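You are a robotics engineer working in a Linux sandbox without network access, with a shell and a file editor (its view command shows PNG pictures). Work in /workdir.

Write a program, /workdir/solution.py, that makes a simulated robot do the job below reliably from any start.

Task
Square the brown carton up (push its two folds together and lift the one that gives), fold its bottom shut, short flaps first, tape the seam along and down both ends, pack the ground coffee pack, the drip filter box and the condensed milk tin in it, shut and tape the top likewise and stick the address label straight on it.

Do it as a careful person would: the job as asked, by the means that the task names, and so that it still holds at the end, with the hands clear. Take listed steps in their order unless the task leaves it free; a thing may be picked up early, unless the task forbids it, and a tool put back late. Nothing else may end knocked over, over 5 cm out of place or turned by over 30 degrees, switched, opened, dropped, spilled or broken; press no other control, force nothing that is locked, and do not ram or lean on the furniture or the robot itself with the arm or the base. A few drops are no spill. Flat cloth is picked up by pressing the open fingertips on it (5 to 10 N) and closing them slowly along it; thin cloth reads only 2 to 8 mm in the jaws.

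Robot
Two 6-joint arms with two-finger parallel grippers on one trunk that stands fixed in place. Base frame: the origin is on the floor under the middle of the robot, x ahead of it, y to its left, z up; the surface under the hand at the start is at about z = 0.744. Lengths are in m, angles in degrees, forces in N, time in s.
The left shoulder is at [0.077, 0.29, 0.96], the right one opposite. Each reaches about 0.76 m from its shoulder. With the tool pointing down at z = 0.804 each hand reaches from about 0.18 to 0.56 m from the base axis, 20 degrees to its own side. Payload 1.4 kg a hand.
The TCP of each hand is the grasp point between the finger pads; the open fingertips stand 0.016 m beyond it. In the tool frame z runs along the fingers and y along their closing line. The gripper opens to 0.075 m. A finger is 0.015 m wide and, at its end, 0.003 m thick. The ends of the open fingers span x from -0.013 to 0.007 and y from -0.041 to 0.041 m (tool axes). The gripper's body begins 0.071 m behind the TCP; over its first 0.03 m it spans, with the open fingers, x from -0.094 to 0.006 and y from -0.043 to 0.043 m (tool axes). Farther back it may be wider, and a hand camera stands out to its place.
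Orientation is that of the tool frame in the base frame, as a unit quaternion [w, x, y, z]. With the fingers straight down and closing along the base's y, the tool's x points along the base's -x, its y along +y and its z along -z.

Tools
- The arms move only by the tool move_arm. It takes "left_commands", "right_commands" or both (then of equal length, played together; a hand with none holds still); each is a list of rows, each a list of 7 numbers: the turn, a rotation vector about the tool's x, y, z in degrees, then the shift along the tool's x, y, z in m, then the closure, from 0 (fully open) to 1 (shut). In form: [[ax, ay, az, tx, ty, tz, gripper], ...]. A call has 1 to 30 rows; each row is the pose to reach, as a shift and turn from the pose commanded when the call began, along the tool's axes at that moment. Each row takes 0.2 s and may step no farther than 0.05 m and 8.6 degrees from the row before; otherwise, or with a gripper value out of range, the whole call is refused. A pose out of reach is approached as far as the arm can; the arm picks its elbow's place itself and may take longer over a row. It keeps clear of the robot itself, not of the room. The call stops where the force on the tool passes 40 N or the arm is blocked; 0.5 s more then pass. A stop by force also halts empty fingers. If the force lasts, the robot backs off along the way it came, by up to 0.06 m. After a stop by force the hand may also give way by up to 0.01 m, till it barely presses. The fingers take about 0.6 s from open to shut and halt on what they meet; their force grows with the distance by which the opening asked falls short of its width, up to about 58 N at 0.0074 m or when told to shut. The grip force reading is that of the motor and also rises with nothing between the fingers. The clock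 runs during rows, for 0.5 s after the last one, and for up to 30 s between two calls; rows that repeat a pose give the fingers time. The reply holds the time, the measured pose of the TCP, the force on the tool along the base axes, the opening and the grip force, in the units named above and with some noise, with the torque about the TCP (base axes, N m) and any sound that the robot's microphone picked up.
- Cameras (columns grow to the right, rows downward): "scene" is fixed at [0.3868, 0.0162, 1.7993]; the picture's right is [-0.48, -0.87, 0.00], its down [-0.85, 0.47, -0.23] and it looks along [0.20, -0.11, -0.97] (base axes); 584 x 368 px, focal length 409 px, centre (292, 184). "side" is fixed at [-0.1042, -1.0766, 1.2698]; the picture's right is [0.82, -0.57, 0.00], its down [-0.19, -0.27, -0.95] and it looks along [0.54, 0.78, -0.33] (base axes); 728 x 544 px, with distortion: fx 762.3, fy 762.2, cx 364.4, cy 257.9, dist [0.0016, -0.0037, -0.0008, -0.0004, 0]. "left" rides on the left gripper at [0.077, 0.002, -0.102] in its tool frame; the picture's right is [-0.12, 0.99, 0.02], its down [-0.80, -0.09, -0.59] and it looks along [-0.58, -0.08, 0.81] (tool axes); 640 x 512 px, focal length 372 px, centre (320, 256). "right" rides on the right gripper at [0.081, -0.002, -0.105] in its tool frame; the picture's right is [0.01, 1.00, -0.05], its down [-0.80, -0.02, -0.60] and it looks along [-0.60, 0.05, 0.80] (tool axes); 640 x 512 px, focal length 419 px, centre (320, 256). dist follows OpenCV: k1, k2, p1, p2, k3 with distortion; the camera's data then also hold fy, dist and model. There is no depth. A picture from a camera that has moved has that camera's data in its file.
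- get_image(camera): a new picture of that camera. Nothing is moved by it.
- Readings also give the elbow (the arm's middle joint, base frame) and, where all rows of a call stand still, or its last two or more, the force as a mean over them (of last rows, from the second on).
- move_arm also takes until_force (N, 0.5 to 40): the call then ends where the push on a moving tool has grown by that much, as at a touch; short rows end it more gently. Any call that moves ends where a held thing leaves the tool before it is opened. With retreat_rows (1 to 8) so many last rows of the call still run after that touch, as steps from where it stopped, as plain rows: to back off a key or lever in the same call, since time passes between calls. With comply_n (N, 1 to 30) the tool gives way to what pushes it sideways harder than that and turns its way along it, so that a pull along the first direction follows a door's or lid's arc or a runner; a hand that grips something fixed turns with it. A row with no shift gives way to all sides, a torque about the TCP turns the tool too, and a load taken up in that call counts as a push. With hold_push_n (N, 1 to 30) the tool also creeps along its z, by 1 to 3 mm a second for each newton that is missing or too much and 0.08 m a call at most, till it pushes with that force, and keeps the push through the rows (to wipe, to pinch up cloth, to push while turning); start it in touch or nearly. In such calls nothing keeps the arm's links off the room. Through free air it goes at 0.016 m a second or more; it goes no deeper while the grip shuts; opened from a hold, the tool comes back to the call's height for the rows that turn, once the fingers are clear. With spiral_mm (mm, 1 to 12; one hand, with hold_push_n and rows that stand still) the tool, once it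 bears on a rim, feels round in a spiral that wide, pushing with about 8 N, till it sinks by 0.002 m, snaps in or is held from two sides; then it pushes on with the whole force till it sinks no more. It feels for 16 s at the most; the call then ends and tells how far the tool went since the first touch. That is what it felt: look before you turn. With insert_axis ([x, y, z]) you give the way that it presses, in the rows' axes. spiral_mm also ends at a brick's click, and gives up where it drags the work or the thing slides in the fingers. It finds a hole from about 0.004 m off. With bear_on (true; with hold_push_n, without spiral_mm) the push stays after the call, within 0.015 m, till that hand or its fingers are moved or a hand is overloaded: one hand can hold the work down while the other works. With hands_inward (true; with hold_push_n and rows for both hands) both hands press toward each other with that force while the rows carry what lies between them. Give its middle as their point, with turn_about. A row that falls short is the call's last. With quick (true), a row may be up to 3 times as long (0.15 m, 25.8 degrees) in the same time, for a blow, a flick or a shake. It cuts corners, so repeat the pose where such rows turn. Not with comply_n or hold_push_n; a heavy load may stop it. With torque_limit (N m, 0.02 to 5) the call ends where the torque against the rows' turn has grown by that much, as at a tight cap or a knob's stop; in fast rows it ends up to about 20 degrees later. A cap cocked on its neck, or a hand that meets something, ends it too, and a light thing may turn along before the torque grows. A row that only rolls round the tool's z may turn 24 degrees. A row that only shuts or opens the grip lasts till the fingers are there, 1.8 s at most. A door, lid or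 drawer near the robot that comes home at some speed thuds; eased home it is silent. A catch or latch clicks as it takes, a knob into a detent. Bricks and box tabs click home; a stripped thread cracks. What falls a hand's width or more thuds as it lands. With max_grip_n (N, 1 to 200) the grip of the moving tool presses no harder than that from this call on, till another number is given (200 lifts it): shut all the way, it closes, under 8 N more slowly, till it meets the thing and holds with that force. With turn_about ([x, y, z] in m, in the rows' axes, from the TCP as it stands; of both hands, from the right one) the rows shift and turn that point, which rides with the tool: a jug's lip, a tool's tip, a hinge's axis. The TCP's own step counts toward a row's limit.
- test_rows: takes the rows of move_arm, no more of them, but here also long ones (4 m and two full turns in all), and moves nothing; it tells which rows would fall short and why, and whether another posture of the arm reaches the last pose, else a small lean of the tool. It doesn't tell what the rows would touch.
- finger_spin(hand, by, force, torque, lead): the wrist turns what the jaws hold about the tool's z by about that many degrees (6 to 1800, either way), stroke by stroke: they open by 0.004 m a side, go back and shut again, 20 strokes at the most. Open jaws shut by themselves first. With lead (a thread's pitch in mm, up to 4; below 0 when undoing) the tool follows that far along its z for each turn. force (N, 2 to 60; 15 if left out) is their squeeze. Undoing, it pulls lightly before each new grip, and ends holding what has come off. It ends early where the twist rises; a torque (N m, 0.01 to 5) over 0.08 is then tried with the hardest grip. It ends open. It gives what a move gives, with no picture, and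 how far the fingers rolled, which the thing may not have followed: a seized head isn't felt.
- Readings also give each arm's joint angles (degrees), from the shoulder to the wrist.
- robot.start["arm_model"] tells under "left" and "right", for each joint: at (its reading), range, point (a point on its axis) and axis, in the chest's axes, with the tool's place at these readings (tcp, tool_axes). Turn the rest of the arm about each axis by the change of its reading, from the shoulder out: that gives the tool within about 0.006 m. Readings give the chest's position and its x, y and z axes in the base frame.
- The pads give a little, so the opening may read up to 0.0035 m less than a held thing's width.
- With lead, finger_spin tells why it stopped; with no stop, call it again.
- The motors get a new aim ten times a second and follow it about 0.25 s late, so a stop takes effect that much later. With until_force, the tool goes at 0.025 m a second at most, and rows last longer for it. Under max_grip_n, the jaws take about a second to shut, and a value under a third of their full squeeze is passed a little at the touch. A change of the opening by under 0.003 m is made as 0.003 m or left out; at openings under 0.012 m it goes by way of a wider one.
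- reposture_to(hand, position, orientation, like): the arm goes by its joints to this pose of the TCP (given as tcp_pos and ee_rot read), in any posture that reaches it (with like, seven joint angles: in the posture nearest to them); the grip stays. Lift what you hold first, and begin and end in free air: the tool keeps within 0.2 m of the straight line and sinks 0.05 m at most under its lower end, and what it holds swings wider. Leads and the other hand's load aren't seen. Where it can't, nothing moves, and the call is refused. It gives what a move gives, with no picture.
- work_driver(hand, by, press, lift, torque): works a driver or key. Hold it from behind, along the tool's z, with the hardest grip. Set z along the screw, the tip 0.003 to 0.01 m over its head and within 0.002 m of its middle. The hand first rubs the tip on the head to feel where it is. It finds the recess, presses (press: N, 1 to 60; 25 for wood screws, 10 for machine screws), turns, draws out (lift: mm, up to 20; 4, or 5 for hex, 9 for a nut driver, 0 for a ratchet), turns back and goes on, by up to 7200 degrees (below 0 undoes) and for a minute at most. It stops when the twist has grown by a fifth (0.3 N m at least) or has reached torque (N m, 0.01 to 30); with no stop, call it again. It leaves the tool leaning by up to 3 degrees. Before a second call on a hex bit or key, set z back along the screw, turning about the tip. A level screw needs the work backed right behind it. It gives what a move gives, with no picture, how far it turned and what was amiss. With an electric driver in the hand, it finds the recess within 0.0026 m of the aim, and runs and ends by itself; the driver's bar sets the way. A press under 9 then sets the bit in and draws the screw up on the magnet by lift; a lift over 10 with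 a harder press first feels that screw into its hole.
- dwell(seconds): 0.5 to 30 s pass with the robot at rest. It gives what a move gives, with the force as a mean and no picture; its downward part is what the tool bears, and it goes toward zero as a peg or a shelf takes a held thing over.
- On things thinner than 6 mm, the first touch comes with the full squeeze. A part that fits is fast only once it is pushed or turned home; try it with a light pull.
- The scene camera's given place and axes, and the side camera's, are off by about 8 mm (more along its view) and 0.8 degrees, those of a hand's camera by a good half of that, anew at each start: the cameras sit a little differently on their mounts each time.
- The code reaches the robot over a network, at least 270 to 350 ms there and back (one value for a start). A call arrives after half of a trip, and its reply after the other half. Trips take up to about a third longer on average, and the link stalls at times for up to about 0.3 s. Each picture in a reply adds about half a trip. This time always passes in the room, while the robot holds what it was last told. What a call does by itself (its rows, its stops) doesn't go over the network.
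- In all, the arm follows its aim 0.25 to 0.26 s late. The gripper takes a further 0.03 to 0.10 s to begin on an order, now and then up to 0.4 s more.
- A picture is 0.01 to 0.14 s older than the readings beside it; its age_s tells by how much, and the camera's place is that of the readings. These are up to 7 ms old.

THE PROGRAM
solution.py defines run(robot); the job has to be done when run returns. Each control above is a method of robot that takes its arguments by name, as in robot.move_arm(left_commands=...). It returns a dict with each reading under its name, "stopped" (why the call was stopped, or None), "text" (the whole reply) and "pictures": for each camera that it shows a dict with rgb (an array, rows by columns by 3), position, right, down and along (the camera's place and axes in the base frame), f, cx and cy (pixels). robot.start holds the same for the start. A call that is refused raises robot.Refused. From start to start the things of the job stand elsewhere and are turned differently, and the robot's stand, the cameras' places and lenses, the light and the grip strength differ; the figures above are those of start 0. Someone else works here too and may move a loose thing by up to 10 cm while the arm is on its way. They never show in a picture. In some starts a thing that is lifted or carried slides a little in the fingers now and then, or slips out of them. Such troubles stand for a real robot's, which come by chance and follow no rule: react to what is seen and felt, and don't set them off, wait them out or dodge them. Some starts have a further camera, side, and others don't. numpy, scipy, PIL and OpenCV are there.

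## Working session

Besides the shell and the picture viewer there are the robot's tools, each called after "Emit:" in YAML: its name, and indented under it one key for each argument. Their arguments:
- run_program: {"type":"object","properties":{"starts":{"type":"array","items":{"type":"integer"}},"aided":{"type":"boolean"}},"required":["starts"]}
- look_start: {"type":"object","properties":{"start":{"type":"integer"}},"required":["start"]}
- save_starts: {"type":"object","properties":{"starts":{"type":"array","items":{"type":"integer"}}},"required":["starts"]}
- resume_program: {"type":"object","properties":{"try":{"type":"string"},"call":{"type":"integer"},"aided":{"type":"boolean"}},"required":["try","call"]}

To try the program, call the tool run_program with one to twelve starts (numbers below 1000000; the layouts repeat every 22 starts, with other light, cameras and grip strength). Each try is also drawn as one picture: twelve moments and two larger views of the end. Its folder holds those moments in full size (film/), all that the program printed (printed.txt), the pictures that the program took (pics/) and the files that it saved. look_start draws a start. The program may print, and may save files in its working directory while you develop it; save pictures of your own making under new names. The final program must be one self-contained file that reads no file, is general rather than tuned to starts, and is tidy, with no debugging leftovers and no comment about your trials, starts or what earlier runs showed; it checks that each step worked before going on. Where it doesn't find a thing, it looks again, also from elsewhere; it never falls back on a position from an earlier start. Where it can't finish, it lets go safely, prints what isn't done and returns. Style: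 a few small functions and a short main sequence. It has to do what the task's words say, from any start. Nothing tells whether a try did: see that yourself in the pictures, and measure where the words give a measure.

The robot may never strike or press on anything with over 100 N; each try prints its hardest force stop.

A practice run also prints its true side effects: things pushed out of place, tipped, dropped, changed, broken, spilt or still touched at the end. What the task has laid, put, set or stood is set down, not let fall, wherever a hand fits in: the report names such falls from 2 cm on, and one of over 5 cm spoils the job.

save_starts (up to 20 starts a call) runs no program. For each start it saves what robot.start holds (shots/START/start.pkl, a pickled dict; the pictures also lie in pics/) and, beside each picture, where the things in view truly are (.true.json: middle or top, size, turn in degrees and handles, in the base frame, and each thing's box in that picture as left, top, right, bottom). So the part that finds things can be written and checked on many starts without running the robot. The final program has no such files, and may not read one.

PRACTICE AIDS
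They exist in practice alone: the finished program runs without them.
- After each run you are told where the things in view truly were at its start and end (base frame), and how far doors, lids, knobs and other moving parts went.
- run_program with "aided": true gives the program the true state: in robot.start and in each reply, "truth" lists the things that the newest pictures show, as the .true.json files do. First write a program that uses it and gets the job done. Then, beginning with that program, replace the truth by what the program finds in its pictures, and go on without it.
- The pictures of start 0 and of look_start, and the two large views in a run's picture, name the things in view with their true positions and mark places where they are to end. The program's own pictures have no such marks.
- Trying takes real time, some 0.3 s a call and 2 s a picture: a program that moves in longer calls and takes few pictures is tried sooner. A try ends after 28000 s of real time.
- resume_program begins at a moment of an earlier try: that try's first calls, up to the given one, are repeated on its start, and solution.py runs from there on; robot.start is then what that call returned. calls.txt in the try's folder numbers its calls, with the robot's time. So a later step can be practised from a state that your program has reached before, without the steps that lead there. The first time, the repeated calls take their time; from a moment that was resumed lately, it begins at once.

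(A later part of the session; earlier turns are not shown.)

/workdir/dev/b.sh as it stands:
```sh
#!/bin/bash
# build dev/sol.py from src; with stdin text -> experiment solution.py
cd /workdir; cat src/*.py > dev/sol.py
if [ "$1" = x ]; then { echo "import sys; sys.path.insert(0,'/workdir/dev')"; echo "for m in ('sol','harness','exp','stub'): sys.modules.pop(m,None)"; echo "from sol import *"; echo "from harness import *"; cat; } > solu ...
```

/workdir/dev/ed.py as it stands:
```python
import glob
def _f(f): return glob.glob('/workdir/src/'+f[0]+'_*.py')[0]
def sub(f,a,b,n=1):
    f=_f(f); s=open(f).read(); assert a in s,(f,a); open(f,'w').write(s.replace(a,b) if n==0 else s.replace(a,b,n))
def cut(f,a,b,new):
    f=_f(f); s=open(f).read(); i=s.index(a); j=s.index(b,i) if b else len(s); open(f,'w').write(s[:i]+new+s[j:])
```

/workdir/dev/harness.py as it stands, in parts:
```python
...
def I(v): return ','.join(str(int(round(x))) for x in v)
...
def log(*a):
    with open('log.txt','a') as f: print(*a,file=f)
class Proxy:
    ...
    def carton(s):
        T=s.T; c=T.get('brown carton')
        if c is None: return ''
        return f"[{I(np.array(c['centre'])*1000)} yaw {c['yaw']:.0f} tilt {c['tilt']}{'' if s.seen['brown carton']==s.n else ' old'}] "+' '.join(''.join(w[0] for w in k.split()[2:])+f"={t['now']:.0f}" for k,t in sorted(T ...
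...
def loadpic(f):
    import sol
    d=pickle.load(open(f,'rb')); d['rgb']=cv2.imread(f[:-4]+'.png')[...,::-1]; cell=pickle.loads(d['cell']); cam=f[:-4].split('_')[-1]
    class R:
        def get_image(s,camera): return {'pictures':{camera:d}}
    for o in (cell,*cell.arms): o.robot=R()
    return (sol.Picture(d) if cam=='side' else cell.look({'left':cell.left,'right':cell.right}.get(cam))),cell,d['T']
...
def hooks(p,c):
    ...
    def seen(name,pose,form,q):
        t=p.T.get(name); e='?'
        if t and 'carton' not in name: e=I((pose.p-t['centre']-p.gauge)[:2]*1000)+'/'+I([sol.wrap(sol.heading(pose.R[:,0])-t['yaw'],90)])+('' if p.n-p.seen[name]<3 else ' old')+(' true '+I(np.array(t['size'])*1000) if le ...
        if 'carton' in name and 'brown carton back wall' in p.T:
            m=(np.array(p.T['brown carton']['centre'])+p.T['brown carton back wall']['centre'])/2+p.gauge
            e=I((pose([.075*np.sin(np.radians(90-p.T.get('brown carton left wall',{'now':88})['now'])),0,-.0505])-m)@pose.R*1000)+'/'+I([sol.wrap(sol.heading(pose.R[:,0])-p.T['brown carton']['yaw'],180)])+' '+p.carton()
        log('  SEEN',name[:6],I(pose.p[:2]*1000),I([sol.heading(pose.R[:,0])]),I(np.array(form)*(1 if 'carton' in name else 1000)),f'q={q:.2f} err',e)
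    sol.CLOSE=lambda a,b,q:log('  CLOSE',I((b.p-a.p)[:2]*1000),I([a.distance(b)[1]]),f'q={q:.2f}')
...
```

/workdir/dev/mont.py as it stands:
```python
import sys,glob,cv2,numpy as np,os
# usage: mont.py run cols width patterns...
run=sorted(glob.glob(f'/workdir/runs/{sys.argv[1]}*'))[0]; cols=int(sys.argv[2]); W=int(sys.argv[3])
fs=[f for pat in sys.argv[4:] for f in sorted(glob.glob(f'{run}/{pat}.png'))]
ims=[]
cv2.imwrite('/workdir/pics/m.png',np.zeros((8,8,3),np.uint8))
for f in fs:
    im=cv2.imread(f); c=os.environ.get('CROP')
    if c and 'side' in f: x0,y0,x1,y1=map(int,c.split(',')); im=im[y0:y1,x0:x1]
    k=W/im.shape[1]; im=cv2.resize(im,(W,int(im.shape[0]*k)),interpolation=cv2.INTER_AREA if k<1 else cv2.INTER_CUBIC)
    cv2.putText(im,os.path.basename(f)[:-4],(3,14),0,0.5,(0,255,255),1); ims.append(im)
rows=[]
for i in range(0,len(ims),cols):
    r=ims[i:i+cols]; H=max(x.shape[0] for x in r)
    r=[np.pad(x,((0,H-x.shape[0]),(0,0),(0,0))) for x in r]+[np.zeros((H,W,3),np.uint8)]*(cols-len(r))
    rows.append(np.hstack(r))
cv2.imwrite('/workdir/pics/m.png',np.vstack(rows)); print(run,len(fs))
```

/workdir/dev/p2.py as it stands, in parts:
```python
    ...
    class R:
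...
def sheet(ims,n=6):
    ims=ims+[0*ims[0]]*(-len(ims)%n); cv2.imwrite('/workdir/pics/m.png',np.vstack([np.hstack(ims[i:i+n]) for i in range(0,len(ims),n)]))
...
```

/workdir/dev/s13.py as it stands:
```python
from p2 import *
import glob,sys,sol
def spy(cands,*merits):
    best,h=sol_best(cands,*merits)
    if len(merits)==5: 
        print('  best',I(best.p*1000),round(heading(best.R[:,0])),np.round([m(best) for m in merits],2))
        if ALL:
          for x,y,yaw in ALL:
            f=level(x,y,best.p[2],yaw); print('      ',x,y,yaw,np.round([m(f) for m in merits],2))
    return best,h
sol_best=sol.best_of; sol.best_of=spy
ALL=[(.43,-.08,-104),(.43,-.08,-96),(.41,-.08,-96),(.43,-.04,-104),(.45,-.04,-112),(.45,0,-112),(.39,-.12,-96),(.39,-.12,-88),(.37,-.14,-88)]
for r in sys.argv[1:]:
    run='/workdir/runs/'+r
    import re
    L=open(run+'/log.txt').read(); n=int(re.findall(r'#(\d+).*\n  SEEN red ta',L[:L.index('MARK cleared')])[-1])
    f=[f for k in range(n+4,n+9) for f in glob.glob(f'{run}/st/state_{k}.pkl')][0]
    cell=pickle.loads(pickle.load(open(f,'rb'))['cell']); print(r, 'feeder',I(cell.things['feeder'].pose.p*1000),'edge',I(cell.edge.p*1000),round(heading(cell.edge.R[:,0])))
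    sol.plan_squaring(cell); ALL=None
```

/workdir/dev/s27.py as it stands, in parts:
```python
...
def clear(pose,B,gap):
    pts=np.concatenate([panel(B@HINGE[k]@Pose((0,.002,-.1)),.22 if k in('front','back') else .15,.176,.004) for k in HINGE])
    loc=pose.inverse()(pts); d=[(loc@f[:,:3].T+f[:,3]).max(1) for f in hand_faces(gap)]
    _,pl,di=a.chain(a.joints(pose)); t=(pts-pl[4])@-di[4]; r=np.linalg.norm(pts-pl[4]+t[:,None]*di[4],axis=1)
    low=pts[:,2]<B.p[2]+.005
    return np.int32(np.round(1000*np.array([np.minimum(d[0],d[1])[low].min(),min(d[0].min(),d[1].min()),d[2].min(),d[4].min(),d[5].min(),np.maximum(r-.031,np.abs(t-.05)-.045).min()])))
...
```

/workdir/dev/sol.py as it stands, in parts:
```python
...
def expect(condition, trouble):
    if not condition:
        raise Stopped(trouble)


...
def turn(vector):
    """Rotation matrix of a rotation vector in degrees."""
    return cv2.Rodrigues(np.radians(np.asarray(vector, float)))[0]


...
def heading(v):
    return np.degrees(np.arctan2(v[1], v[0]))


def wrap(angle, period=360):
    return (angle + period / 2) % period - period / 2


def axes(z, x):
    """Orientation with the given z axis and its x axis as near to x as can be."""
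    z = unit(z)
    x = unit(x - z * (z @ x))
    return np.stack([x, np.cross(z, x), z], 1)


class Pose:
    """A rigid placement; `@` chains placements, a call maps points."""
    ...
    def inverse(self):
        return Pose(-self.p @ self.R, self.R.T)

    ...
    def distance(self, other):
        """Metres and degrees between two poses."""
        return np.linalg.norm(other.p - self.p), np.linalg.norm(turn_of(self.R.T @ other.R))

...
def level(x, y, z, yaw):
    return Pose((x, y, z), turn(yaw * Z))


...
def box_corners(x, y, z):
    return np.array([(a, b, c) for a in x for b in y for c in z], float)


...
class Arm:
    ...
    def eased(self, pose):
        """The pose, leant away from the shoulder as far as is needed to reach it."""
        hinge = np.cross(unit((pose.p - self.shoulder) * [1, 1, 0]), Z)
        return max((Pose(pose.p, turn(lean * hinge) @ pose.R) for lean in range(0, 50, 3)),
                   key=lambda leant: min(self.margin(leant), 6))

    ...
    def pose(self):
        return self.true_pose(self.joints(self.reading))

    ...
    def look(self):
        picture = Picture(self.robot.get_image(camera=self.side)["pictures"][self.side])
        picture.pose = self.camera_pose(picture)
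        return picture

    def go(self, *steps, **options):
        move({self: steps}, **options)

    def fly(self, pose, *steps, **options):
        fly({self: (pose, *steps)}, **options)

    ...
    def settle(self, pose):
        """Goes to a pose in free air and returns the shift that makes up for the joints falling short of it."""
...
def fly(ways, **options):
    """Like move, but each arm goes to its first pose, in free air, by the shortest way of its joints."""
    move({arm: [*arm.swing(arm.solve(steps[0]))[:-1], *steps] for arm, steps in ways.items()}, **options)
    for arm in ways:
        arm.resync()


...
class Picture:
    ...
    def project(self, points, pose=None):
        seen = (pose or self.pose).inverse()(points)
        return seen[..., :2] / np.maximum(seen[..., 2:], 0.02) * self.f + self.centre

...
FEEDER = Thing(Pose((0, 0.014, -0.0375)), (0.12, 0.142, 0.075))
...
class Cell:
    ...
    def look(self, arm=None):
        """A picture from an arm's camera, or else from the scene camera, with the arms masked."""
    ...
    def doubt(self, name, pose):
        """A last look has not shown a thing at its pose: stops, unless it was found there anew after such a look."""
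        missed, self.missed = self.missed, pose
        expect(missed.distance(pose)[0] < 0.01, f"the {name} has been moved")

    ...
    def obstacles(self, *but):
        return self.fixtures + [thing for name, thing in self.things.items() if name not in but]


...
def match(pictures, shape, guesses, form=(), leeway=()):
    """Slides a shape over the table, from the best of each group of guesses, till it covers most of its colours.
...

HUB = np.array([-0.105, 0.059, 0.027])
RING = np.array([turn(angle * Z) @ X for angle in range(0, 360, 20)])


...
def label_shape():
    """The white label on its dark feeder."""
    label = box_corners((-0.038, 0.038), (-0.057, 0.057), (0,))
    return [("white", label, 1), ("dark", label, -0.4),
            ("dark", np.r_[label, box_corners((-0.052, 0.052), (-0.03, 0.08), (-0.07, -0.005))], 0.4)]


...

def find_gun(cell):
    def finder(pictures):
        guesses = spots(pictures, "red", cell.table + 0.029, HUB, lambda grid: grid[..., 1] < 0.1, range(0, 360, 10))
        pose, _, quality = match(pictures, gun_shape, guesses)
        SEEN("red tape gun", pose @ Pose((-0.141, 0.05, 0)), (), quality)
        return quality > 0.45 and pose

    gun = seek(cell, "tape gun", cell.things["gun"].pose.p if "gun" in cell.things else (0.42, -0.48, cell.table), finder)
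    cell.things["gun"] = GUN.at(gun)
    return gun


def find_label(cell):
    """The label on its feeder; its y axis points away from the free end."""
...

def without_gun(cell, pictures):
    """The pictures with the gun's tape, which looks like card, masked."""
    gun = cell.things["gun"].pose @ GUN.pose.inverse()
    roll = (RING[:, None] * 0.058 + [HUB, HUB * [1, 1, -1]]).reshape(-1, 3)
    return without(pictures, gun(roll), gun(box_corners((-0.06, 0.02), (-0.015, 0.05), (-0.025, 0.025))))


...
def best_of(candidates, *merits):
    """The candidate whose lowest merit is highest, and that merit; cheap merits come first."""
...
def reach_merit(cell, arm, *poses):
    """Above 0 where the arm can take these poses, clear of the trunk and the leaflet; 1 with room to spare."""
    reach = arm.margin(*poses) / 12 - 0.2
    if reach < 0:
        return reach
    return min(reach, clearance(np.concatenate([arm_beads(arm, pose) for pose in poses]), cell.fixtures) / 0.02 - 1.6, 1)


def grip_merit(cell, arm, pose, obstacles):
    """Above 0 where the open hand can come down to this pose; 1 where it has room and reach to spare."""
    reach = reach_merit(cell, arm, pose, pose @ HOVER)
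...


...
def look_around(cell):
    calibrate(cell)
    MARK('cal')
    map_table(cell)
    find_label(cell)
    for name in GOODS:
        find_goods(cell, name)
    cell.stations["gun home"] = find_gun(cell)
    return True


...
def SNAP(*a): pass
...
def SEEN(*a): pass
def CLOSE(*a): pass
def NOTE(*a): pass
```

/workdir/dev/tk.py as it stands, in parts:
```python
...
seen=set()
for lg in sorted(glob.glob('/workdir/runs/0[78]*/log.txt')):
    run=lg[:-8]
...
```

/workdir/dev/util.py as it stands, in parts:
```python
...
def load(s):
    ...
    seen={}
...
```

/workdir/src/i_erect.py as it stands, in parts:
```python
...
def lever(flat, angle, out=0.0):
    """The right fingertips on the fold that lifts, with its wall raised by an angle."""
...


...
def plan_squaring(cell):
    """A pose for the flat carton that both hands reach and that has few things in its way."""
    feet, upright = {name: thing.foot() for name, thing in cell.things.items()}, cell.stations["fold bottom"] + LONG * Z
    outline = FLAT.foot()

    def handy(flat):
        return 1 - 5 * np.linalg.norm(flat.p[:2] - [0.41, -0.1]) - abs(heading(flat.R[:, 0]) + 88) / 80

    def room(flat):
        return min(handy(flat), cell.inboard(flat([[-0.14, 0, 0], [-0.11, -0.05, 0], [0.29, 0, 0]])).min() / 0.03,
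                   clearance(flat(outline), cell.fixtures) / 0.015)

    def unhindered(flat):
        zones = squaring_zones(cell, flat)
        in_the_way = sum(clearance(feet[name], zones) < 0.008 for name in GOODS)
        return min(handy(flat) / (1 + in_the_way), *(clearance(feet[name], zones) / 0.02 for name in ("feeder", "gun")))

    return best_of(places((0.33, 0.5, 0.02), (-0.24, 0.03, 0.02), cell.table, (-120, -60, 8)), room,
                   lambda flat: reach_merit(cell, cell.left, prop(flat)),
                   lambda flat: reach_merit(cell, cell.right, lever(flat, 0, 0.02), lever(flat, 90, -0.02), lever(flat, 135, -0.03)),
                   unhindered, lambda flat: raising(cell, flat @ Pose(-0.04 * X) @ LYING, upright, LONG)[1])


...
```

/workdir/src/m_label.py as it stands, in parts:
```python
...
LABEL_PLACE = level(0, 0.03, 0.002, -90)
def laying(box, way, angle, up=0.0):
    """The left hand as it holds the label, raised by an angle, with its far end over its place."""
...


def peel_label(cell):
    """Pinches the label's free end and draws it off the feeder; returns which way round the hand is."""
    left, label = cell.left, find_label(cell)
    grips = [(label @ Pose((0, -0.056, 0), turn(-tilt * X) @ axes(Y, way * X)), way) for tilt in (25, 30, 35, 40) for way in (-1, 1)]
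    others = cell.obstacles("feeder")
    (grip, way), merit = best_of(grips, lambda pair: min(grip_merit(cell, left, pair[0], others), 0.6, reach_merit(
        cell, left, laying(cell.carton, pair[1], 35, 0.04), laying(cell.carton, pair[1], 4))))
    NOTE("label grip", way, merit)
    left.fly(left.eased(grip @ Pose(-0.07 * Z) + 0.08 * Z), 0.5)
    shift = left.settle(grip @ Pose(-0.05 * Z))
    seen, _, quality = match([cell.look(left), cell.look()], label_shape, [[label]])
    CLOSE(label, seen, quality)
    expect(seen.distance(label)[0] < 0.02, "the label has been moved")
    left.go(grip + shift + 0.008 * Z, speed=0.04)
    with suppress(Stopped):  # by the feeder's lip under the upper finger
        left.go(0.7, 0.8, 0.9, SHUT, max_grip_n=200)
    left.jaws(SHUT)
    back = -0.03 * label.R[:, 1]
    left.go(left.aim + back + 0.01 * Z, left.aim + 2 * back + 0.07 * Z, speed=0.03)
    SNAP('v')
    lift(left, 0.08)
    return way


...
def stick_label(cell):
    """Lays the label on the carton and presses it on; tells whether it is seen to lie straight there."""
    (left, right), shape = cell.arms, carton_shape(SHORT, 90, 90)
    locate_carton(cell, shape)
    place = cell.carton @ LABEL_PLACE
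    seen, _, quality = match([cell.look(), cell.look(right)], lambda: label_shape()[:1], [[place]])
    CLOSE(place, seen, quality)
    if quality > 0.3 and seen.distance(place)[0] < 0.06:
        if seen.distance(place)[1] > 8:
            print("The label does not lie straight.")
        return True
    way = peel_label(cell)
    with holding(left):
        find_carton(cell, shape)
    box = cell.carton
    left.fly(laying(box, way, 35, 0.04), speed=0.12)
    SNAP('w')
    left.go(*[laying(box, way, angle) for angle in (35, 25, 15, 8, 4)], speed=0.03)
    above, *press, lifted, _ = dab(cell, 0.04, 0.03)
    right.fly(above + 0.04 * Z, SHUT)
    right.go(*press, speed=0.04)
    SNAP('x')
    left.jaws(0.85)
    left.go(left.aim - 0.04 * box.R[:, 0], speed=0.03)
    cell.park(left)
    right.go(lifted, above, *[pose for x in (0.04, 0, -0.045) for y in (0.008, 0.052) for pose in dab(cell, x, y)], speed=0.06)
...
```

```bash
cd /workdir/dev; cp -r ../src src_086; python3 - <<'E'
from ed import *
sub('i','''reach_merit(cell, cell.right, lever(flat, 0, 0.02), lever(flat, 90, -0.02), lever(flat, 135, -0.03)),''','''reach_merit(cell, cell.right, lever(flat, 0, 0.02) - 0.02 * X, lever(flat, 90, -0.02), lever(flat, 135, -0.03)),''')
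E
cd ..; dev/b.sh; cd dev; sed -i 's/^ALL=.*/ALL=[(.45,-.02,-120),(.43,-.06,-112),(.43,-.04,-112),(.43,-.02,-120),(.41,-.1,-104),(.41,-.08,-104),(.42,-.07,-108),(.43,-.06,-104)]/' s13.py; OMP_NUM_THREADS=1 python3 s13.py 086_start{145,35,13,57,123,167} 083_start{101,123}; cat dry2.py | head -60
```

```text
086_start145 feeder 629,-167,776 edge 138,-172,738 -38
  best 430,-80,738 -112 [0.56 1.   0.66 0.14 0.67]
       0.45 -0.02 -120 [ 0.15 -1.84 -0.21  0.04 -0.  ]
       0.43 -0.06 -112 [0.48 1.   0.66 0.12 0.73]
       0.43 -0.04 -112 [0.38 1.   0.66 0.1  0.69]
       0.43 -0.02 -120 [ 0.19 -0.04 -1.21  0.05  0.15]
       0.41 -0.1 -104 [ 0.8   1.    1.    0.27 -0.18]
       0.41 -0.08 -104 [ 0.7   1.    1.    0.23 -0.09]
       0.42 -0.07 -108 [0.59 1.   1.   0.2  0.1 ]
       0.43 -0.06 -104 [ 0.58  1.    1.    0.12 -0.01]
086_start35 feeder 632,-169,774 edge 138,-159,737 -40
  best 430,-80,737 -112 [0.56 1.   0.66 0.19 0.48]
086_start13 feeder 644,-150,776 edge 152,-150,738 -39
  best 430,-100,738 -112 [0.6  0.81 0.66 0.2  0.7 ]
086_start57 feeder 622,-171,776 edge 143,-174,738 -39
  best 430,-60,738 -112 [0.48 1.   0.66 0.12 0.6 ]
086_start123 feeder 617,-167,776 edge 131,-172,738 -38
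  best 430,-40,738 -112 [0.38 1.   0.66 0.1  0.92]
086_start167 feeder 629,-169,776 edge 149,-180,738 -38
  best 430,-80,738 -112 [0.56 1.   0.66 0.14 0.76]
083_start101 feeder 616,-161,775 edge 136,-169,737 -38
  best 430,-40,737 -112 [0.38 1.   0.66 0.1  0.87]
083_start123 feeder 618,-167,776 edge 131,-172,738 -38
  best 430,0,738 -104 [0.29 1.   1.   0.1  0.1 ]
"""whole job on an ideal robot and world; prints the worst margins by step"""
from p2 import *
import sol; from exp import balls,gapb
REC=[]
def fmove(ways,speed=.18,spin=36,**o):
    import traceback
    fn=[f for f in traceback.extract_stack() if f.filename.endswith('sol.py') and f.name not in('go','fly','settle','lift','jaws')][-1]
    for row in plan_rows(ways,.18,36):
        for a in ways:
            a.aim,a.grip=row[a]; a.wanted=np.clip(a.solve(a.aim),JOINT_LOW,JOINT_HIGH); a.reading=a.command=a.chain(a.wanted)[0]; a.gap=.003 if fn.name=='pinch' else .055
        REC.append((f'{fn.name}:{fn.lineno}',{x:x.aim for x in a.pair},list(ways)))
    return 'rip'
sol.move=fmove; sol.expect_unmoved=lambda *a:None; sol.span=lambda c:.355; sol.is_taped_=sol.is_taped
class FP:
    pose=Pose(); hidden=0; shades=np.zeros((2,2,3)); cover=lambda *a:0
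    def sample(s,im,P): return np.array([0,1,1,0.])[:,None]+0*P[...,0]
sol.Cell.look=lambda *a:FP()
sol.holds_shut=lambda c:True; sol.sight_roller=lambda c,h:c.right.go(rolling(c,h,END,TOP,0,15,off=.035)) or h
W={}
sol.match=lambda pics,shape,g,*a:(g[0][0],(),W.get('q',1))
def fcarton(c,shape,*g,least=0):
    c.survey(c.carton.p)
    if W.pop('no',0): return False
    if g: c.carton=g[0]
    k=shape()[0][1]; c.things['carton']=Thing(c.carton@Pose((k.min(0)+k.max(0))/2),np.ptp(k,axis=0)); return True
sol.find_carton=fcarton
def fturn(c,d,*g): fcarton(c,carton_shape(d),*g); return round(np.degrees(np.arccos(c.carton.R[2,2].clip(-1,1))))
sol.locate_turned=fturn
def seen(c,k,f): c.survey(c.things[k].pose.p); return f(c.things[k])
sol.find_goods=lambda c,n:seen(c,n,lambda t:t); sol.find_gun=lambda c:seen(c,'gun',lambda t:t.pose@GUN.pose.inverse()); sol.find_label=lambda c:seen(c,'feeder',lambda t:t.pose@FEEDER.pose.inverse())
f=lambda p:I([*p.p[:2]*1000,heading(p.R[:,0])])
def wrapf(name,after):
    o=getattr(sol,name)
    def g(*a): r=o(*a); after(r,*a); return r
    g.__name__=name; setattr(sol,name,g)
OUT=[]
def a1(r,c,st): c.things['gun']=GUN.at(c.stations[st])
wrapf('bring_gun',a1)
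def a2(r,c,n,w): W['shift']=r; OUT.append(n[:4]+(':NONE' if not r[0] else ':'+r[0].side[0]+f(r[2])))
wrapf('plan_shift',a2)
def a3(r,c,n,w):
    if r: c.things[n].pose=W['shift'][2]
wrapf('shift_goods',a3)
def a4(r,c,g): c.carton=g
wrapf('drag_flat',a4)
wrapf('plan_squaring',lambda r,c:OUT.append(f'flat {f(r[0])} m{r[1]:.2f}'))
wrapf('plan_gun_rest',lambda r,*a:OUT.append(f'rest {f(GUN.at(r[0]).pose)} m{r[1]:.2f}'))
wrapf('slide',lambda r,c,g,y,*a:y or OUT.append('slide '+f(g)))
sol.NOTE=lambda k,*a:OUT.append(f'{k} {a[-1]:.2f}') if k in('raising','label grip') and a[-1]<.3 else k=='STOPPED' and OUT.append(f'STOP {a}')
def worst(c):
    w={}
    def up(k,v,lim,at):
        if v<lim: w[k]=min(w.get(k,(9e9,)),(round(v),at))
    for at,poses,moving in REC:
        B={a:balls(a,a.chain(np.clip(a.joints(p),JOINT_LOW,JOINT_HIGH))[0]) for a,p in poses.items()}
        up('arms',gapb(*B.values())*1000,-8,at)
        for a in moving:
            q=a.joints(poses[a]); m=np.minimum(q-JOINT_LOW,JOINT_HIGH-q); up(f'{a.side[0]}q{m.argmin()}',m.min(),-1,at)
            for k,t,lim in [('trunk',TRUNK,-14)]+[('wall' if t.half[0]>.5 else 'leaf',t,-8) for t in c.fixtures[1:]]+[('feed',c.things['feeder'],-12)]: up(a.side[0]+k,(t.distances(B[a][8:-2,:3])-B[a][8:-2,3]).min()*1000,lim,at)
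    REC.clear(); return ' '.join(f'{k}{v}@{at}' for k,(v,at) in w.items())
```

```bash
cd /workdir/dev; sed -n 60,90p dry2.py; cat > s22.py <<'E'
from p2 import *
import glob,sys,sol,re
def spy(cands,*merits):
    best,h=sol_best(cands,*merits)
    if len(merits)==5: print(I(best.p[:2]*1000),round(heading(best.R[:,0])),np.round([m(best) for m in merits],2))
    return best,h
sol_best=sol.best_of; sol.best_of=spy
done={}
for run in sorted(glob.glob('/workdir/runs/08[2356]_*')+glob.glob('/workdir/runs/07[37]_*'),reverse=True):
    lay=int(run.split('start')[-1])%22
    L=open(run+'/log.txt').read()
    if 'MARK cleared' not in L or (lay in done and lay!=13): continue
    done.setdefault(lay,[]).append((run,L))
for lay in sorted(done):
  for run,L in done[lay][:7]:
    n=int(re.findall(r'#(\d+).*\n  SEEN red ta',L[:L.index('MARK cleared')])[-1])
    f=[f for k in range(n+4,n+9) for f in glob.glob(f'{run}/st/state_{k}.pkl')][0]
    cell=pickle.loads(pickle.load(open(f,'rb'))['cell']); print(lay,run[-12:],end=' ')
    sol.plan_squaring(cell)
E
OMP_NUM_THREADS=1 python3 s22.py > /tmp/a.txt; python3 - <<'E'
from ed import *
sub('i','''    def handy(flat):
        return 1 - 5 * np.linalg.norm(flat.p[:2] - [0.41, -0.1]) - abs(heading(flat.R[:, 0]) + 88) / 80
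''','''    def handy(flat, in_the_way=0):
        return 0.3 + (0.7 - 3.5 * np.linalg.norm(flat.p[:2] - [0.41, -0.1]) - abs(heading(flat.R[:, 0]) + 88) / 115) / (1 + in_the_way)
''')
sub('i','handy(flat) / (1 + in_the_way), *','handy(flat, in_the_way), *')
E
cd ..; dev/b.sh; cd dev; OMP_NUM_THREADS=1 python3 s22.py | cut -d' ' -f3- > /tmp/b.txt; paste /tmp/a.txt /tmp/b.txt
```

```text
    REC.clear(); return ' '.join(f'{k}{v}@{at}' for k,(v,at) in w.items())
def go(s):
    c,T,pic=pickle.load(open('/workdir/dev/lay.pkl','rb'))[s]; OUT.clear(); t=time.time()
    c.fixtures.append(WALL.at(c.edge@Pose([.61,.65,.64,.67,.65,.65,.58,.72,.7,.68,.54,.63,.55,.63,.68,.62,.65,.59,.65,.59,.65,.61][s%22]*Y-.01*Y)))
    for n,(_,step,*args) in list(zip(NAMES,sol.job()))[1:]:
      try:
        if n=='tube': W['no']=1; step(c,*args); c.carton=c.carton@Pose(-.04*X)@LYING
        elif n in('inverted','upright'): step(c,*args); c.carton=c.stations[args[0]]+args[1]*Z
        elif n=='lying': step(c); c.carton=c.stations['tip']@Pose(.024*Y)@LYING
        elif n=='label': W['q']=0; step(c); W['q']=1
        else: insist(step,c,*args)
      except Failed as e: OUT.append(f'FAILED {e}')
      w=worst(c)
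      if w: OUT.append(f'[{n}: {w}]')
    return f'{s} ({time.time()-t:.0f}s) '+'; '.join(OUT)
if __name__=='__main__':
    from multiprocessing import Pool
    for r in Pool(2).map(go,[int(x) for x in sys.argv[1:]] or list(pickle.load(open('/workdir/dev/lay.pkl','rb')))): print(r)
0 /083_start88 450,-120 -88 [0.78 1.   1.   0.39 0.36]	430,-100 -104 [0.79 1.   1.   0.55 0.96]
1 /083_start89 450,-100 -88 [0.8  1.   0.99 0.27 0.27]	470,-100 -88 [0.79 1.   0.62 0.46 0.62]
2 /077_start46 430,-180 -104 [0.39 0.45 1.   0.39 0.45]	430,-180 -104 [0.57 0.45 1.   0.57 0.45]
3 s/077_start3 430,-160 -104 [0.48 1.   1.   0.45 0.47]	470,-140 -104 [0.61 1.   1.   0.61 0.56]
4 086_start136 450,-140 -96 [0.62 1.   1.   0.31 0.74]	450,-140 -96 [0.73 1.   1.   0.51 0.74]
5 085_start159 430,-140 -104 [0.58 1.   1.   0.19 0.85]	430,-140 -104 [0.7  1.   1.   0.43 0.85]
6 /077_start50 450,-160 -104 [0.44 0.4  1.   0.44 0.46]	430,-180 -104 [0.57 1.   1.   0.57 0.46]
7 /082_start73 450,-180 -96 [0.45 1.   1.   0.45 1.  ]	430,-160 -104 [0.62 1.   1.   0.47 0.8 ]
9 /082_start75 430,-160 -104 [0.48 1.   1.   0.48 0.56]	430,-160 -104 [0.64 1.   1.   0.64 0.56]
10 085_start142 430,-60 -112 [0.48 1.   0.66 0.48 0.4 ]	450,-20 -112 [0.48 0.72 1.   0.48 1.  ]
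11 085_start143 470,-120 -88 [0.68 1.   0.73 0.34 0.48]	430,-80 -112 [0.69 0.85 0.66 0.5  0.53]
12 083_start100 430,-60 -112 [0.48 1.   0.66 0.11 0.46]	430,0 -112 [0.43 1.   0.66 0.33 0.79]
13 /086_start57 430,-60 -112 [0.48 1.   0.66 0.12 0.6 ]	430,-40 -112 [0.57 1.   0.66 0.37 0.61]
13 /086_start35 430,-80 -112 [0.56 1.   0.66 0.19 0.48]	430,-80 -112 [0.69 1.   0.66 0.43 0.48]
13 086_start167 430,-80 -112 [0.56 1.   0.66 0.14 0.76]	430,-60 -112 [0.63 1.   0.66 0.38 0.78]
13 086_start145 430,-80 -112 [0.56 1.   0.66 0.14 0.67]	430,-60 -112 [0.63 1.   0.66 0.38 0.73]
13 /086_start13 430,-100 -112 [0.6  0.81 0.66 0.2  0.7 ]	430,-80 -112 [0.69 1.   0.66 0.43 0.66]
13 086_start123 430,-40 -112 [0.38 1.   0.66 0.1  0.92]	430,-40 -112 [0.57 1.   0.66 0.37 0.92]
13 085_start167 430,-80 -112 [0.56 1.   0.66 0.14 0.73]	430,-60 -112 [0.63 1.   0.66 0.38 0.78]
14 085_start146 430,-200 -104 [0.29 0.63 1.   0.29 0.48]	430,-200 -104 [0.5  0.63 1.   0.5  0.48]
15 085_start147 430,-120 -112 [0.56 0.65 0.66 0.56 0.58]	430,-120 -112 [0.69 0.65 0.66 0.69 0.58]
16 085_start148 430,-140 -104 [0.58 1.   1.   0.29 0.36]	430,-160 -104 [0.64 0.61 1.   0.47 0.56]
17 085_start149 430,-160 -104 [0.48 0.73 1.   0.48 0.71]	430,-160 -104 [0.64 0.73 1.   0.64 0.71]
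18 085_start150 450,-160 -96 [0.54 1.   1.   0.52 0.49]	430,-180 -104 [0.57 0.67 1.   0.57 0.55]
19 /082_start85 450,-100 -96 [0.7  1.   1.   0.7  0.77]	450,-120 -96 [0.77 1.   1.   0.77 0.89]
20 /082_start86 450,-100 -104 [0.6 1.  1.  0.6 0.7]	430,-140 -104 [0.7 1.  1.  0.7 0.7]
21 /082_start87 430,-180 -104 [0.39 0.96 1.   0.39 0.54]	430,-180 -104 [0.57 0.96 1.   0.57 0.54]
```

```bash
cd /workdir; grep gauge runs/086_start35/log.txt; cat dev/lb.py | head -30; grep -n "" runs/086_start35/calls.txt | sed -n '1,3p'; sed -n 8,58p dev/harness.py
```

```text
gauge 7,-3,1
from p2 import *
import re,os
tiles=[]
for run in [r for a in sys.argv[1:] for r in sorted(glob.glob('/workdir/runs/'+a))]:
    L=open(run+'/log.txt').read(); i=L.find('NOTE label grip')
    if i<0: continue
    m=re.search(r'CLOSE.*\n#\d+ l \S+ (\S+) .*\n#(\d+) l \S+ (\S+) F=\S+,(\S+)',L[i:]); S=pickle.load(open(f'{run}/st/state_{m[2]}.pkl','rb')); c=pickle.loads(S['cell']); t=S['T']['address label']
    lab=level(*(t['centre']+S['gauge']),t['yaw']).inverse(); E=pickle.load(open(f'{run}/st/state_end.pkl','rb'))['T']
    mid=(np.array(E['brown carton']['centre'])+E['brown carton back wall']['centre'])/2
    print(run.split('start')[1],I(lab(c.left.pose(POINT))*1000),m[1][2:-2].split(',')[2],m[3][2:-2].split(',')[2],'F'+m[4],'on',I(level(*mid,E['brown carton']['yaw']).inverse()(E['address label']['centre'])[:2]*1000),I([wrap(E['address label']['yaw']-E['brown carton']['yaw'],90)]),end=' | ')
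    m=re.search(r'#(\d+) .*\n  NOTE peeled',L)
    if m: tiles.append(cv2.resize(cv2.imread(f'{run}/{int(m[1])+1}_p_left.png'),None,fx=.45,fy=.45))
tiles.append(cv2.resize(cv2.imread('/workdir/runs/083_start100/733_p_left.png'),None,fx=.45,fy=.45))
cv2.imwrite('/workdir/pics/m.png',np.hstack(tiles[-4:]))
1:1 3.2 s move_arm
2:2 4.3 s reposture_to
3:3 4.6 s get_image
class Proxy:
    def __init__(s,robot):
        s.r=robot; s.start=robot.start; s.Refused=robot.Refused; s.n=0; s.T={}; s.cell=None; s.tag='p'; s.gauge=None; s.seen={}
        s.upd(robot.start); s.cams=['side']
    def upd(s,r):
        for t in r.get('truth',[]): s.T[t['name']]=t; s.seen[t['name']]=s.n
    def __getattr__(s,name):
        if name.startswith('__') or name=='dry': raise AttributeError(name)
        def f(**kw):
            s.save(s.n); s.n+=1; r=getattr(s.r,name)(**kw); s.upd(r)
            if name=='get_image':
                c=kw['camera']; p=r['pictures'][c]; fn=f'{s.n:03d}_{s.tag}_{c}'
                cv2.imwrite(fn+'.png',p['rgb'][...,::-1])
                pickle.dump(dict({k:v for k,v in p.items() if k!='rgb'},T=dict(s.T),cell=s.dump()),open(fn+'.pkl','wb'))
            else:
                L=[]
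                for a in (s.cell.arms if s.cell else []):
                    h=a.side
                    if h+'_tcp_pos' in r:
                        a.note(r); e=''
                        if h+'_commands' in kw:
                            row=kw[h+'_commands'][-1]; from sol import turn,turn_of
                            w=a.chain(a.wanted)[0]; e=f"d={I((a.reading.p-w.p)*1000)}/{w.distance(a.reading)[1]:.0f}"
                            if not r['stopped']:
                                with open('stiff.txt','a') as fh: print(a.sign,*a.joints(a.command@type(a.command)(row[3:6],turn(row[:3]))),*a.joints(a.reading),*a.force,*r.get(h+'_torque',[0,0,0]),file=fh)
                        if e or kw.get('hand')==h: L.append(f"{h[0]} {I(a.pose.p*1000)} {e} F={I(a.force)} g={a.gap*1000:.0f}")
                extra=[l for l in r['text'].split('\n') if l and not l.startswith(('time_s','left_','right_','chest','left joints allow','right joints allow','stops so far'))]
                log(f"#{s.n}"+('' if name=='move_arm' else ' '+name[:5]),' | '.join(L),*[x.replace(' hand out of reach, approached as far as the arm can',' OOR')[:130] for x in extra])
            return r
        return f
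    def dump(s):
        c=s.cell
        if c is None: return None
        for o in (c,*c.arms): o.robot=None
        pics=getattr(c,"pictures",[]); c.pictures=[]; b=pickle.dumps(c); c.pictures=pics
        for o in (c,*c.arms): o.robot=s
        return b
    def save(s,name):
        os.makedirs('st',exist_ok=True); pickle.dump(dict(cell=s.dump(),n=s.n,T=s.T,gauge=s.gauge),open(f'st/state_{name}.pkl','wb'))
    def mark(s,name): s.save(name); s.save(s.n); log('MARK',name,s.n)
    def snap(s,tag,*cams):
        s.tag=tag
        for c in cams or ('side' if 'side' in s.cams else 'scene',):
            try: s.get_image(camera=c)
            except s.Refused:
                if not cams and not hasattr(s,'dry') and c=='side': s.cams=[]; s.get_image(camera='scene')
        s.tag='p'; log('  ',tag,s.carton())
    def carton(s):
        T=s.T; c=T.get('brown carton')
        if c is None: return ''
        return f"[{I(np.array(c['centre'])*1000)} yaw {c['yaw']:.0f} tilt {c['tilt']}{'' if s.seen['brown carton']==s.n else ' old'}] "+' '.join(''.join(w[0] for w in k.split()[2:])+f"={t['now']:.0f}" for k,t in sorted(T.items()) if 'now' in t and abs(t['now'])>1 and not(abs(t['now']-90)<.6 and ('bottom' in k or 'wall' in k)) and s.seen.get(k)==s.n and 'back wall' not in k and not('right wall' in k and s.seen.get('brown carton left wall')==s.n))
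```

```bash
cd /workdir/dev; OMP_NUM_THREADS=1 python3 lb.py '086_start35' '086_start136' '085_*' '083_start8*'; echo; cd ..; wc -l runs/086_start35/calls.txt; ls runs/086_start35/pics | tail -3; python3 - <<'E'
import re
L=open('/workdir/runs/086_start35/calls.txt').read().split('\n'); print(L[618:640])
E
python3 dev/mont.py 086_start35 2 640 636_p_left 637_p_scene
```

```text
35 -2,-48,2 3 1 F2 on 53,213 13 | 136 4,-40,0 1 6 F3 on -4,35 0 | 137 3,-38,-1 3 6 F2 on -5,32 0 | 142 2,-41,-1 1 6 F6 on 1,28 0 | 143 2,-40,-4 1 3 F2 on -8,31 1 | 146 2,-39,-1 3 5 F2 on -1,35 0 | 147 1,-41,-4 3 2 F2 on -6,34 1 | 148 -1,-41,-1 2 5 F3 on -2,27 1 | 149 5,-41,-2 2 5 F4 on -1,33 0 | 150 3,-42,-2 1 4 F4 on -4,32 0 | 159 -9,-50,-2 6 2 F5 on -3,29 0 | 88 2,-42,-6 3 4 F3 on -17,29 0 | 89 2,-39,-3 1 8 F6 on -3,31 -1 | 
862 runs/086_start35/calls.txt
887_scene.png
888_right.json
888_right.png
['619 1249.9 s move_arm', '620 1250.2 s get_image', '621 1251.8 s move_arm', '622 1255.9 s move_arm', '623 1256.2 s get_image', '624 1256.8 s get_image', '625 1257.3 s get_image', '626 1257.9 s get_image', '627 1258.4 s get_image', '628 1260.7 s move_arm', '629 1261.0 s get_image', '630 1261.5 s get_image', '631 1262.0 s get_image', '632 1267.5 s move_arm', '633 1269.1 s move_arm', '634 1270.4 s move_arm', '635 1271.6 s move_arm', '636 1271.9 s get_image', '637 1272.4 s get_image', '638 1274.8 s move_arm', '639 1276.7 s move_arm', '640 1277.9 s move_arm']
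/workdir/runs/086_start35 2
```

View /workdir/pics/m.png

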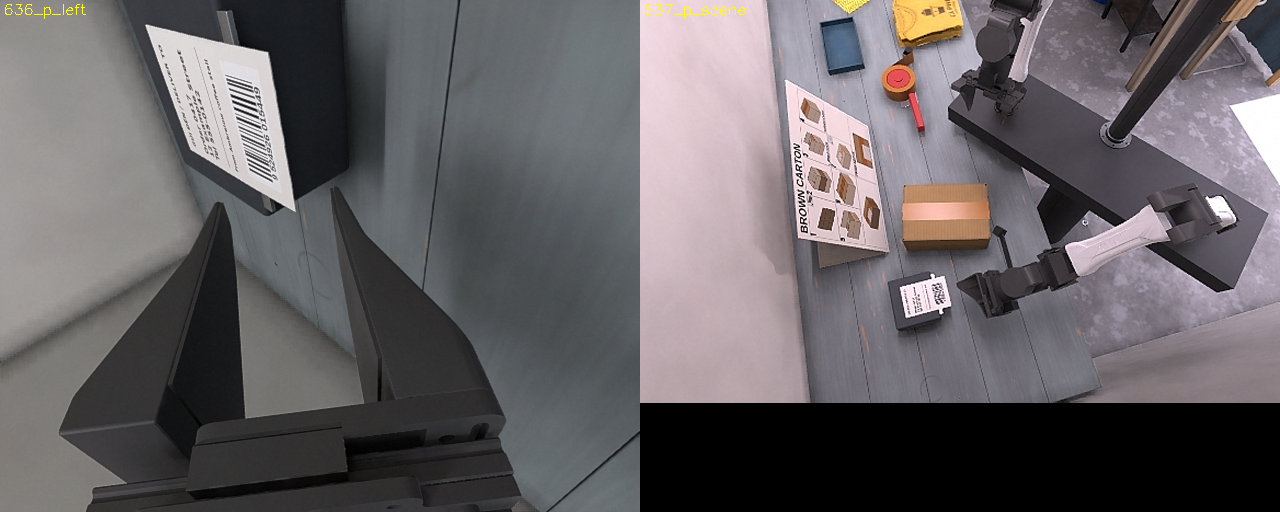

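```bash
cd /workdir/dev; cat > lc.py <<'E'
from p2 import *
from harness import loadpic
import re,os
tiles=[]
for run in [r for a in sys.argv[1:] for r in sorted(glob.glob('/workdir/runs/'+a))]:
    L=open(run+'/log.txt').read(); i=L.find('NOTE label grip')
    if i<0: continue
    m=re.search(r'#(\d+) .*\n  CLOSE.*\n#\d+ l \S+ (\S+) .*\n#(\d+) l',L[i:]); pic,c,T=loadpic(f'{run}/{int(m[1])+1}_p_left.pkl')
    S=pickle.load(open(f'{run}/st/state_{m[3]}.pkl','rb')); c2=pickle.loads(S['cell']); t=T['address label']
    lab=level(*(t['centre']+S['gauge']),t['yaw']); label=c.things['feeder'].pose@FEEDER.pose.inverse()
    shape=lambda rise: [("white", label_shape()[0][1] + rise * Z, 1)]
    seen,(rise,),q=match([pic],shape,[[label]],(0.0,),0.008); seen=seen+rise*Z
    print(run.split('start')[1],L[i+16:i+18],'survey',I(lab.inverse()(label.p)*1000),'close',I(lab.inverse()(seen.p)*1000),I([wrap(heading(seen.R[:,0])-t['yaw'])]),f'q={q:.2f}','tip told',I(lab.inverse()(c2.left.pose(POINT))*1000),'tip by close',I(seen.inverse()(c2.left.pose(POINT))*1000))
    im=np.uint8(pic.rgb.clip(0,255))[...,::-1].copy(); cv2.polylines(im,[cv2.convexHull(np.int32(pic.project(seen(label_shape()[0][1]))))],True,(0,255,0),1); tiles.append(im[:300,100:540])
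sheet([cv2.resize(t,None,fx=.7,fy=.7) for t in tiles[:10]],5)
E
OMP_NUM_THREADS=1 python3 lc.py '086_start35' '085_start159' '083_start100' '086_start136' '085_start1[345][0-8]' '083_start8*' '082_*'
```

```text
35 1  survey 1,-4,0 close 3,8,-10 -1 q=0.79 tip told -2,-48,2 tip by close -4,-57,12
159 -1 survey -1,-1,0 close -4,0,-5 0 q=0.83 tip told -10,-49,3 tip by close -6,-49,8
100 -1 survey 0,-1,0 close 0,-2,-2 0 q=0.85 tip told 6,-38,7 tip by close 6,-37,9
136 -1 survey 0,0,0 close -2,2,-1 0 q=0.82 tip told 4,-39,8 tip by close 6,-41,9
137 -1 survey 1,2,0 close -2,2,1 -2 q=0.81 tip told 3,-36,7 tip by close 6,-38,6
142 -1 survey -1,-1,0 close -3,2,-2 0 q=0.81 tip told 2,-39,7 tip by close 4,-41,9
143 -1 survey 0,1,-1 close -2,0,-4 0 q=0.81 tip told 3,-39,3 tip by close 4,-39,8
146 -1 survey 0,1,-1 close -3,1,0 0 q=0.84 tip told 3,-38,6 tip by close 6,-39,7
147 -1 survey -1,0,-1 close -3,-1,-3 -1 q=0.84 tip told 1,-40,4 tip by close 5,-39,7
148 -1 survey 0,0,-1 close -1,7,-3 0 q=0.76 tip told -1,-39,6 tip by close 0,-46,9
150 -1 survey -2,-2,0 close -2,1,-4 0 q=0.81 tip told 3,-40,6 tip by close 5,-42,10
88 -1 survey -1,0,0 close -3,4,-4 0 q=0.82 tip told 2,-41,2 tip by close 5,-45,6
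89 -1 survey 1,1,0 close 0,6,-3 0 q=0.77 tip told 2,-36,5 tip by close 2,-42,8
70 -1 survey -1,2,0 close -1,5,-2 0 q=0.78 tip told 4,-35,5 tip by close 5,-40,7
73 -1 survey 3,-2,0 close -1,-3,-1 0 q=0.78 tip told 8,-39,5 tip by close 9,-36,6
75 -1 survey 4,4,0 close 1,2,-3 0 q=0.83 tip told 7,-36,3 tip by close 6,-38,6
77 -1 survey -1,0,-1 close 0,-1,-6 0 q=0.78 tip told 3,-39,1 tip by close 3,-38,7
78 -1 survey 0,-1,0 close -3,-4,-2 0 q=0.85 tip told 4,-39,4 tip by close 6,-35,6
81 -1 survey -1,1,-1 close -3,-1,-1 -1 q=0.73 tip told 4,-38,5 tip by close 7,-37,5
82 -1 survey 0,-1,-1 close 2,5,-5 0 q=0.78 tip told 1,-38,5 tip by close -1,-43,9
83 -1 survey 1,2,0 close 2,12,-7 1 q=0.78 tip told 5,-36,3 tip by close 3,-48,10
85 -1 survey -1,2,0 close 2,-3,-2 -1 q=0.82 tip told 1,-37,2 tip by close -1,-34,4
86 -1 survey 3,4,0 close 4,10,-4 -1 q=0.76 tip told 8,-34,5 tip by close 5,-44,10
87 -1 survey -4,-2,0 close -6,-3,1 0 q=0.73 tip told 0,-41,6 tip by close 5,-38,5
```

View /workdir/pics/m.png

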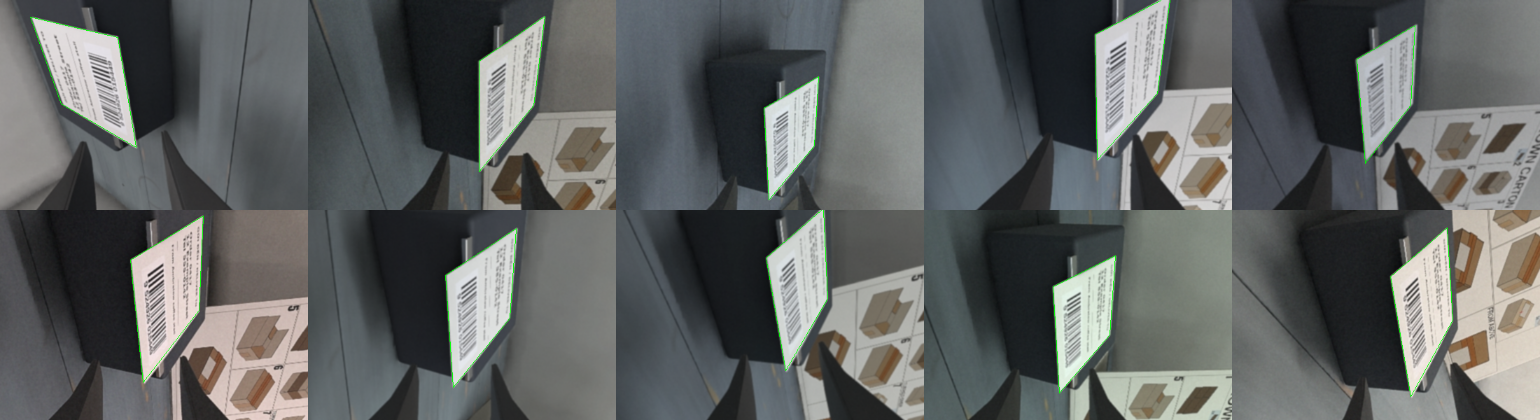

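```bash
cd /workdir/dev; python3 - <<'E'
from ed import *
sub('g','''HUB = np.array([-0.105, 0.059, 0.027])
''','''HUB = np.array([-0.105, 0.059, 0.027])
LABEL = box_corners((-0.038, 0.038), (-0.057, 0.057), (0,))
''')
sub('g','''    label = box_corners((-0.038, 0.038), (-0.057, 0.057), (0,))
    return [("white", label, 1), ("dark", label, -0.4),
            ("dark", np.r_[label, box''','''    return [("white", LABEL, 1), ("dark", LABEL, -0.4),
            ("dark", np.r_[LABEL, box''')
sub('g','''def without_gun(''','''def label_near(pictures, place, metres):
    """The label's pose, if the pictures show it that near to a place."""
    seen, (rise,), quality = match(pictures, lambda rise: [("white", LABEL + rise * Z, 1)], [[place]], (0.0,), 0.008)
    CLOSE(place, seen, quality)
    return quality > 0.3 and seen.distance(place)[0] < metres and seen + rise * Z


def without_gun(''')
s=open('/workdir/src/m_label.py').read()
a=s.index('def peel_label'); b=s.index('    with suppress(Stopped):  # by the')
s=s[:a]+'''def peel_label(cell, label):
    """Pinches the label's free end and draws it off the feeder; returns which way round the hand is."""
    left, others = cell.left, cell.obstacles("feeder")
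    grips = [(Pose((0, -0.057, 0), turn(-tilt * X) @ axes(Y, way * X)), way) for tilt in (25, 30, 35, 40) for way in (-1, 1)]
    (grip, way), merit_ = best_of(grips, lambda pair: min(grip_merit(cell, left, label @ pair[0], others), 0.6, reach_merit(
        cell, left, laying(cell.carton, pair[1], 35, 0.04), laying(cell.carton, pair[1], 4))))
    NOTE("label grip", way, merit_)
    left.fly(left.eased(label @ grip @ Pose(-0.07 * Z) + 0.08 * Z), 0.5)
    shift = left.settle(label @ grip @ Pose(-0.05 * Z))
    seen = label_near([cell.look(left)], label, 0.025)
    if not seen:
        cell.doubt("label", label)
    left.go((seen or label) @ grip + shift + 0.01 * Z, speed=0.04)
'''+s[b:]
a=s.index('    seen, _, quality = match([cell.look(), cell.look(right)]'); b=s.index('        if seen.distance(place)[1] > 8')
s=s[:a]+'    if seen := label_near([cell.look(), cell.look(right)], place, 0.06):\n'+s[b:]
s=s.replace('''    way = peel_label(cell)
''','''    label = find_label(cell)
    way = peel_label(cell, label)
''').replace('''    SNAP('w')
''','''    expect(not label_near([cell.look()], label, 0.012), "the fingers missed the label")
''')
open('/workdir/src/m_label.py','w').write(s)
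sub('n','''    cell.stations["gun home"] = find_gun(cell)
''','''    find_gun(cell)
    cell.stations["gun home"] = find_gun(cell)  # now with the cameras turned to it
''')
E
cd ..; dev/b.sh; cd dev; cat > ld.py <<'E'
from p2 import *
from harness import loadpic
import re,sol
Q=[]; sol.CLOSE=lambda a,b,q:Q.append(f'{q:.2f}/{1000*a.distance(b)[0]:.0f}/{a.distance(b)[1]:.0f}')
for run in [r for a in sys.argv[1:] for r in sorted(glob.glob('/workdir/runs/'+a))]:
    m=re.search(r'MARK label (\d+)',open(run+'/log.txt').read())
    if not m: continue
    n=int(m[1]); (sc,c,T),(ri,_,_)=loadpic(f'{run}/{n-1}_p_scene.pkl'),loadpic(f'{run}/{n}_p_right.pkl'); lab=c.things['feeder'].pose@FEEDER.pose.inverse(); Q.clear()
    a=label_near([sc,ri],c.carton@LABEL_PLACE,.06); b=label_near([sc],lab,.012)
    n=int(re.search(r'MARK top (\d+)',open(run+'/log.txt').read())[1])+6; (sc,c,T),(ri,_,_)=loadpic(f'{run}/{n-1}_p_scene.pkl'),loadpic(f'{run}/{n}_p_right.pkl')
    d=label_near([sc,ri],c.carton@LABEL_PLACE,.06); e=label_near([sc],lab,.012)
    print(run.split('start')[1],'ok' if a and not b and not d and e else 'BAD',*Q,end=' | ')
E
OMP_NUM_THREADS=1 python3 ld.py '086_*' '085_*' '083_*' '082_*'
```

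```text
136 ok 0.95/6/0 -0.90/38/3 -0.24/51/2 0.88/1/0 | 137 ok 0.93/6/1 0.73/384/63 -0.24/50/2 0.88/2/1 | 142 ok 0.92/2/0 -0.74/48/46 -0.24/49/1 0.88/3/1 | 143 ok 0.96/6/1 -0.87/76/20 -0.24/52/2 0.90/2/1 | 146 ok 0.95/3/1 0.00/330/100 -0.24/52/0 0.87/1/0 | 147 ok 0.94/8/2 0.00/424/154 -0.24/52/2 0.86/1/0 | 148 ok 0.94/5/2 -0.80/15/2 -0.24/46/15 0.79/2/1 | 149 ok 0.92/2/2 -0.89/80/17 -0.24/50/1 0.83/1/0 | 150 ok 0.92/4/0 0.38/168/75 -0.24/49/9 0.85/1/0 | 159 ok 0.94/2/1 0.50/187/84 -0.24/51/1 0.90/2/1 | 88 ok 0.90/13/0 0.73/237/37 -0.24/52/1 0.81/1/0 | 89 ok 0.86/3/0 0.69/400/54 -0.02/58/2 0.82/2/1 | 93 ok 0.93/2/1 0.43/322/3 -0.24/49/1 0.81/3/1 | 70 ok 0.88/5/1 0.57/225/8 -0.24/50/1 0.72/1/0 | 73 ok 0.94/7/1 0.52/208/84 -0.24/54/4 0.75/2/0 | 75 ok 0.90/12/1 0.00/504/28 -0.24/52/1 0.70/2/0 | 77 ok 0.95/8/0 0.75/527/16 -0.24/52/1 0.85/5/0 | 78 ok 0.94/6/1 0.72/487/123 0.74/381/26 0.91/2/1 | 81 ok 0.85/5/0 0.56/487/68 -0.24/50/2 0.79/3/1 | 82 ok 0.95/3/1 0.00/475/98 -0.24/52/0 0.77/2/1 | 83 ok 0.89/2/0 0.55/228/2 -0.24/51/1 0.71/1/0 | 85 ok 0.87/7/1 0.00/327/164 -0.24/50/1 0.82/1/1 | 86 ok 0.94/5/1 0.00/535/84 -0.24/49/4 0.81/1/0 | 87 ok 0.94/8/1 0.00/461/116 -0.24/53/0 0.90/0/0 | 
```

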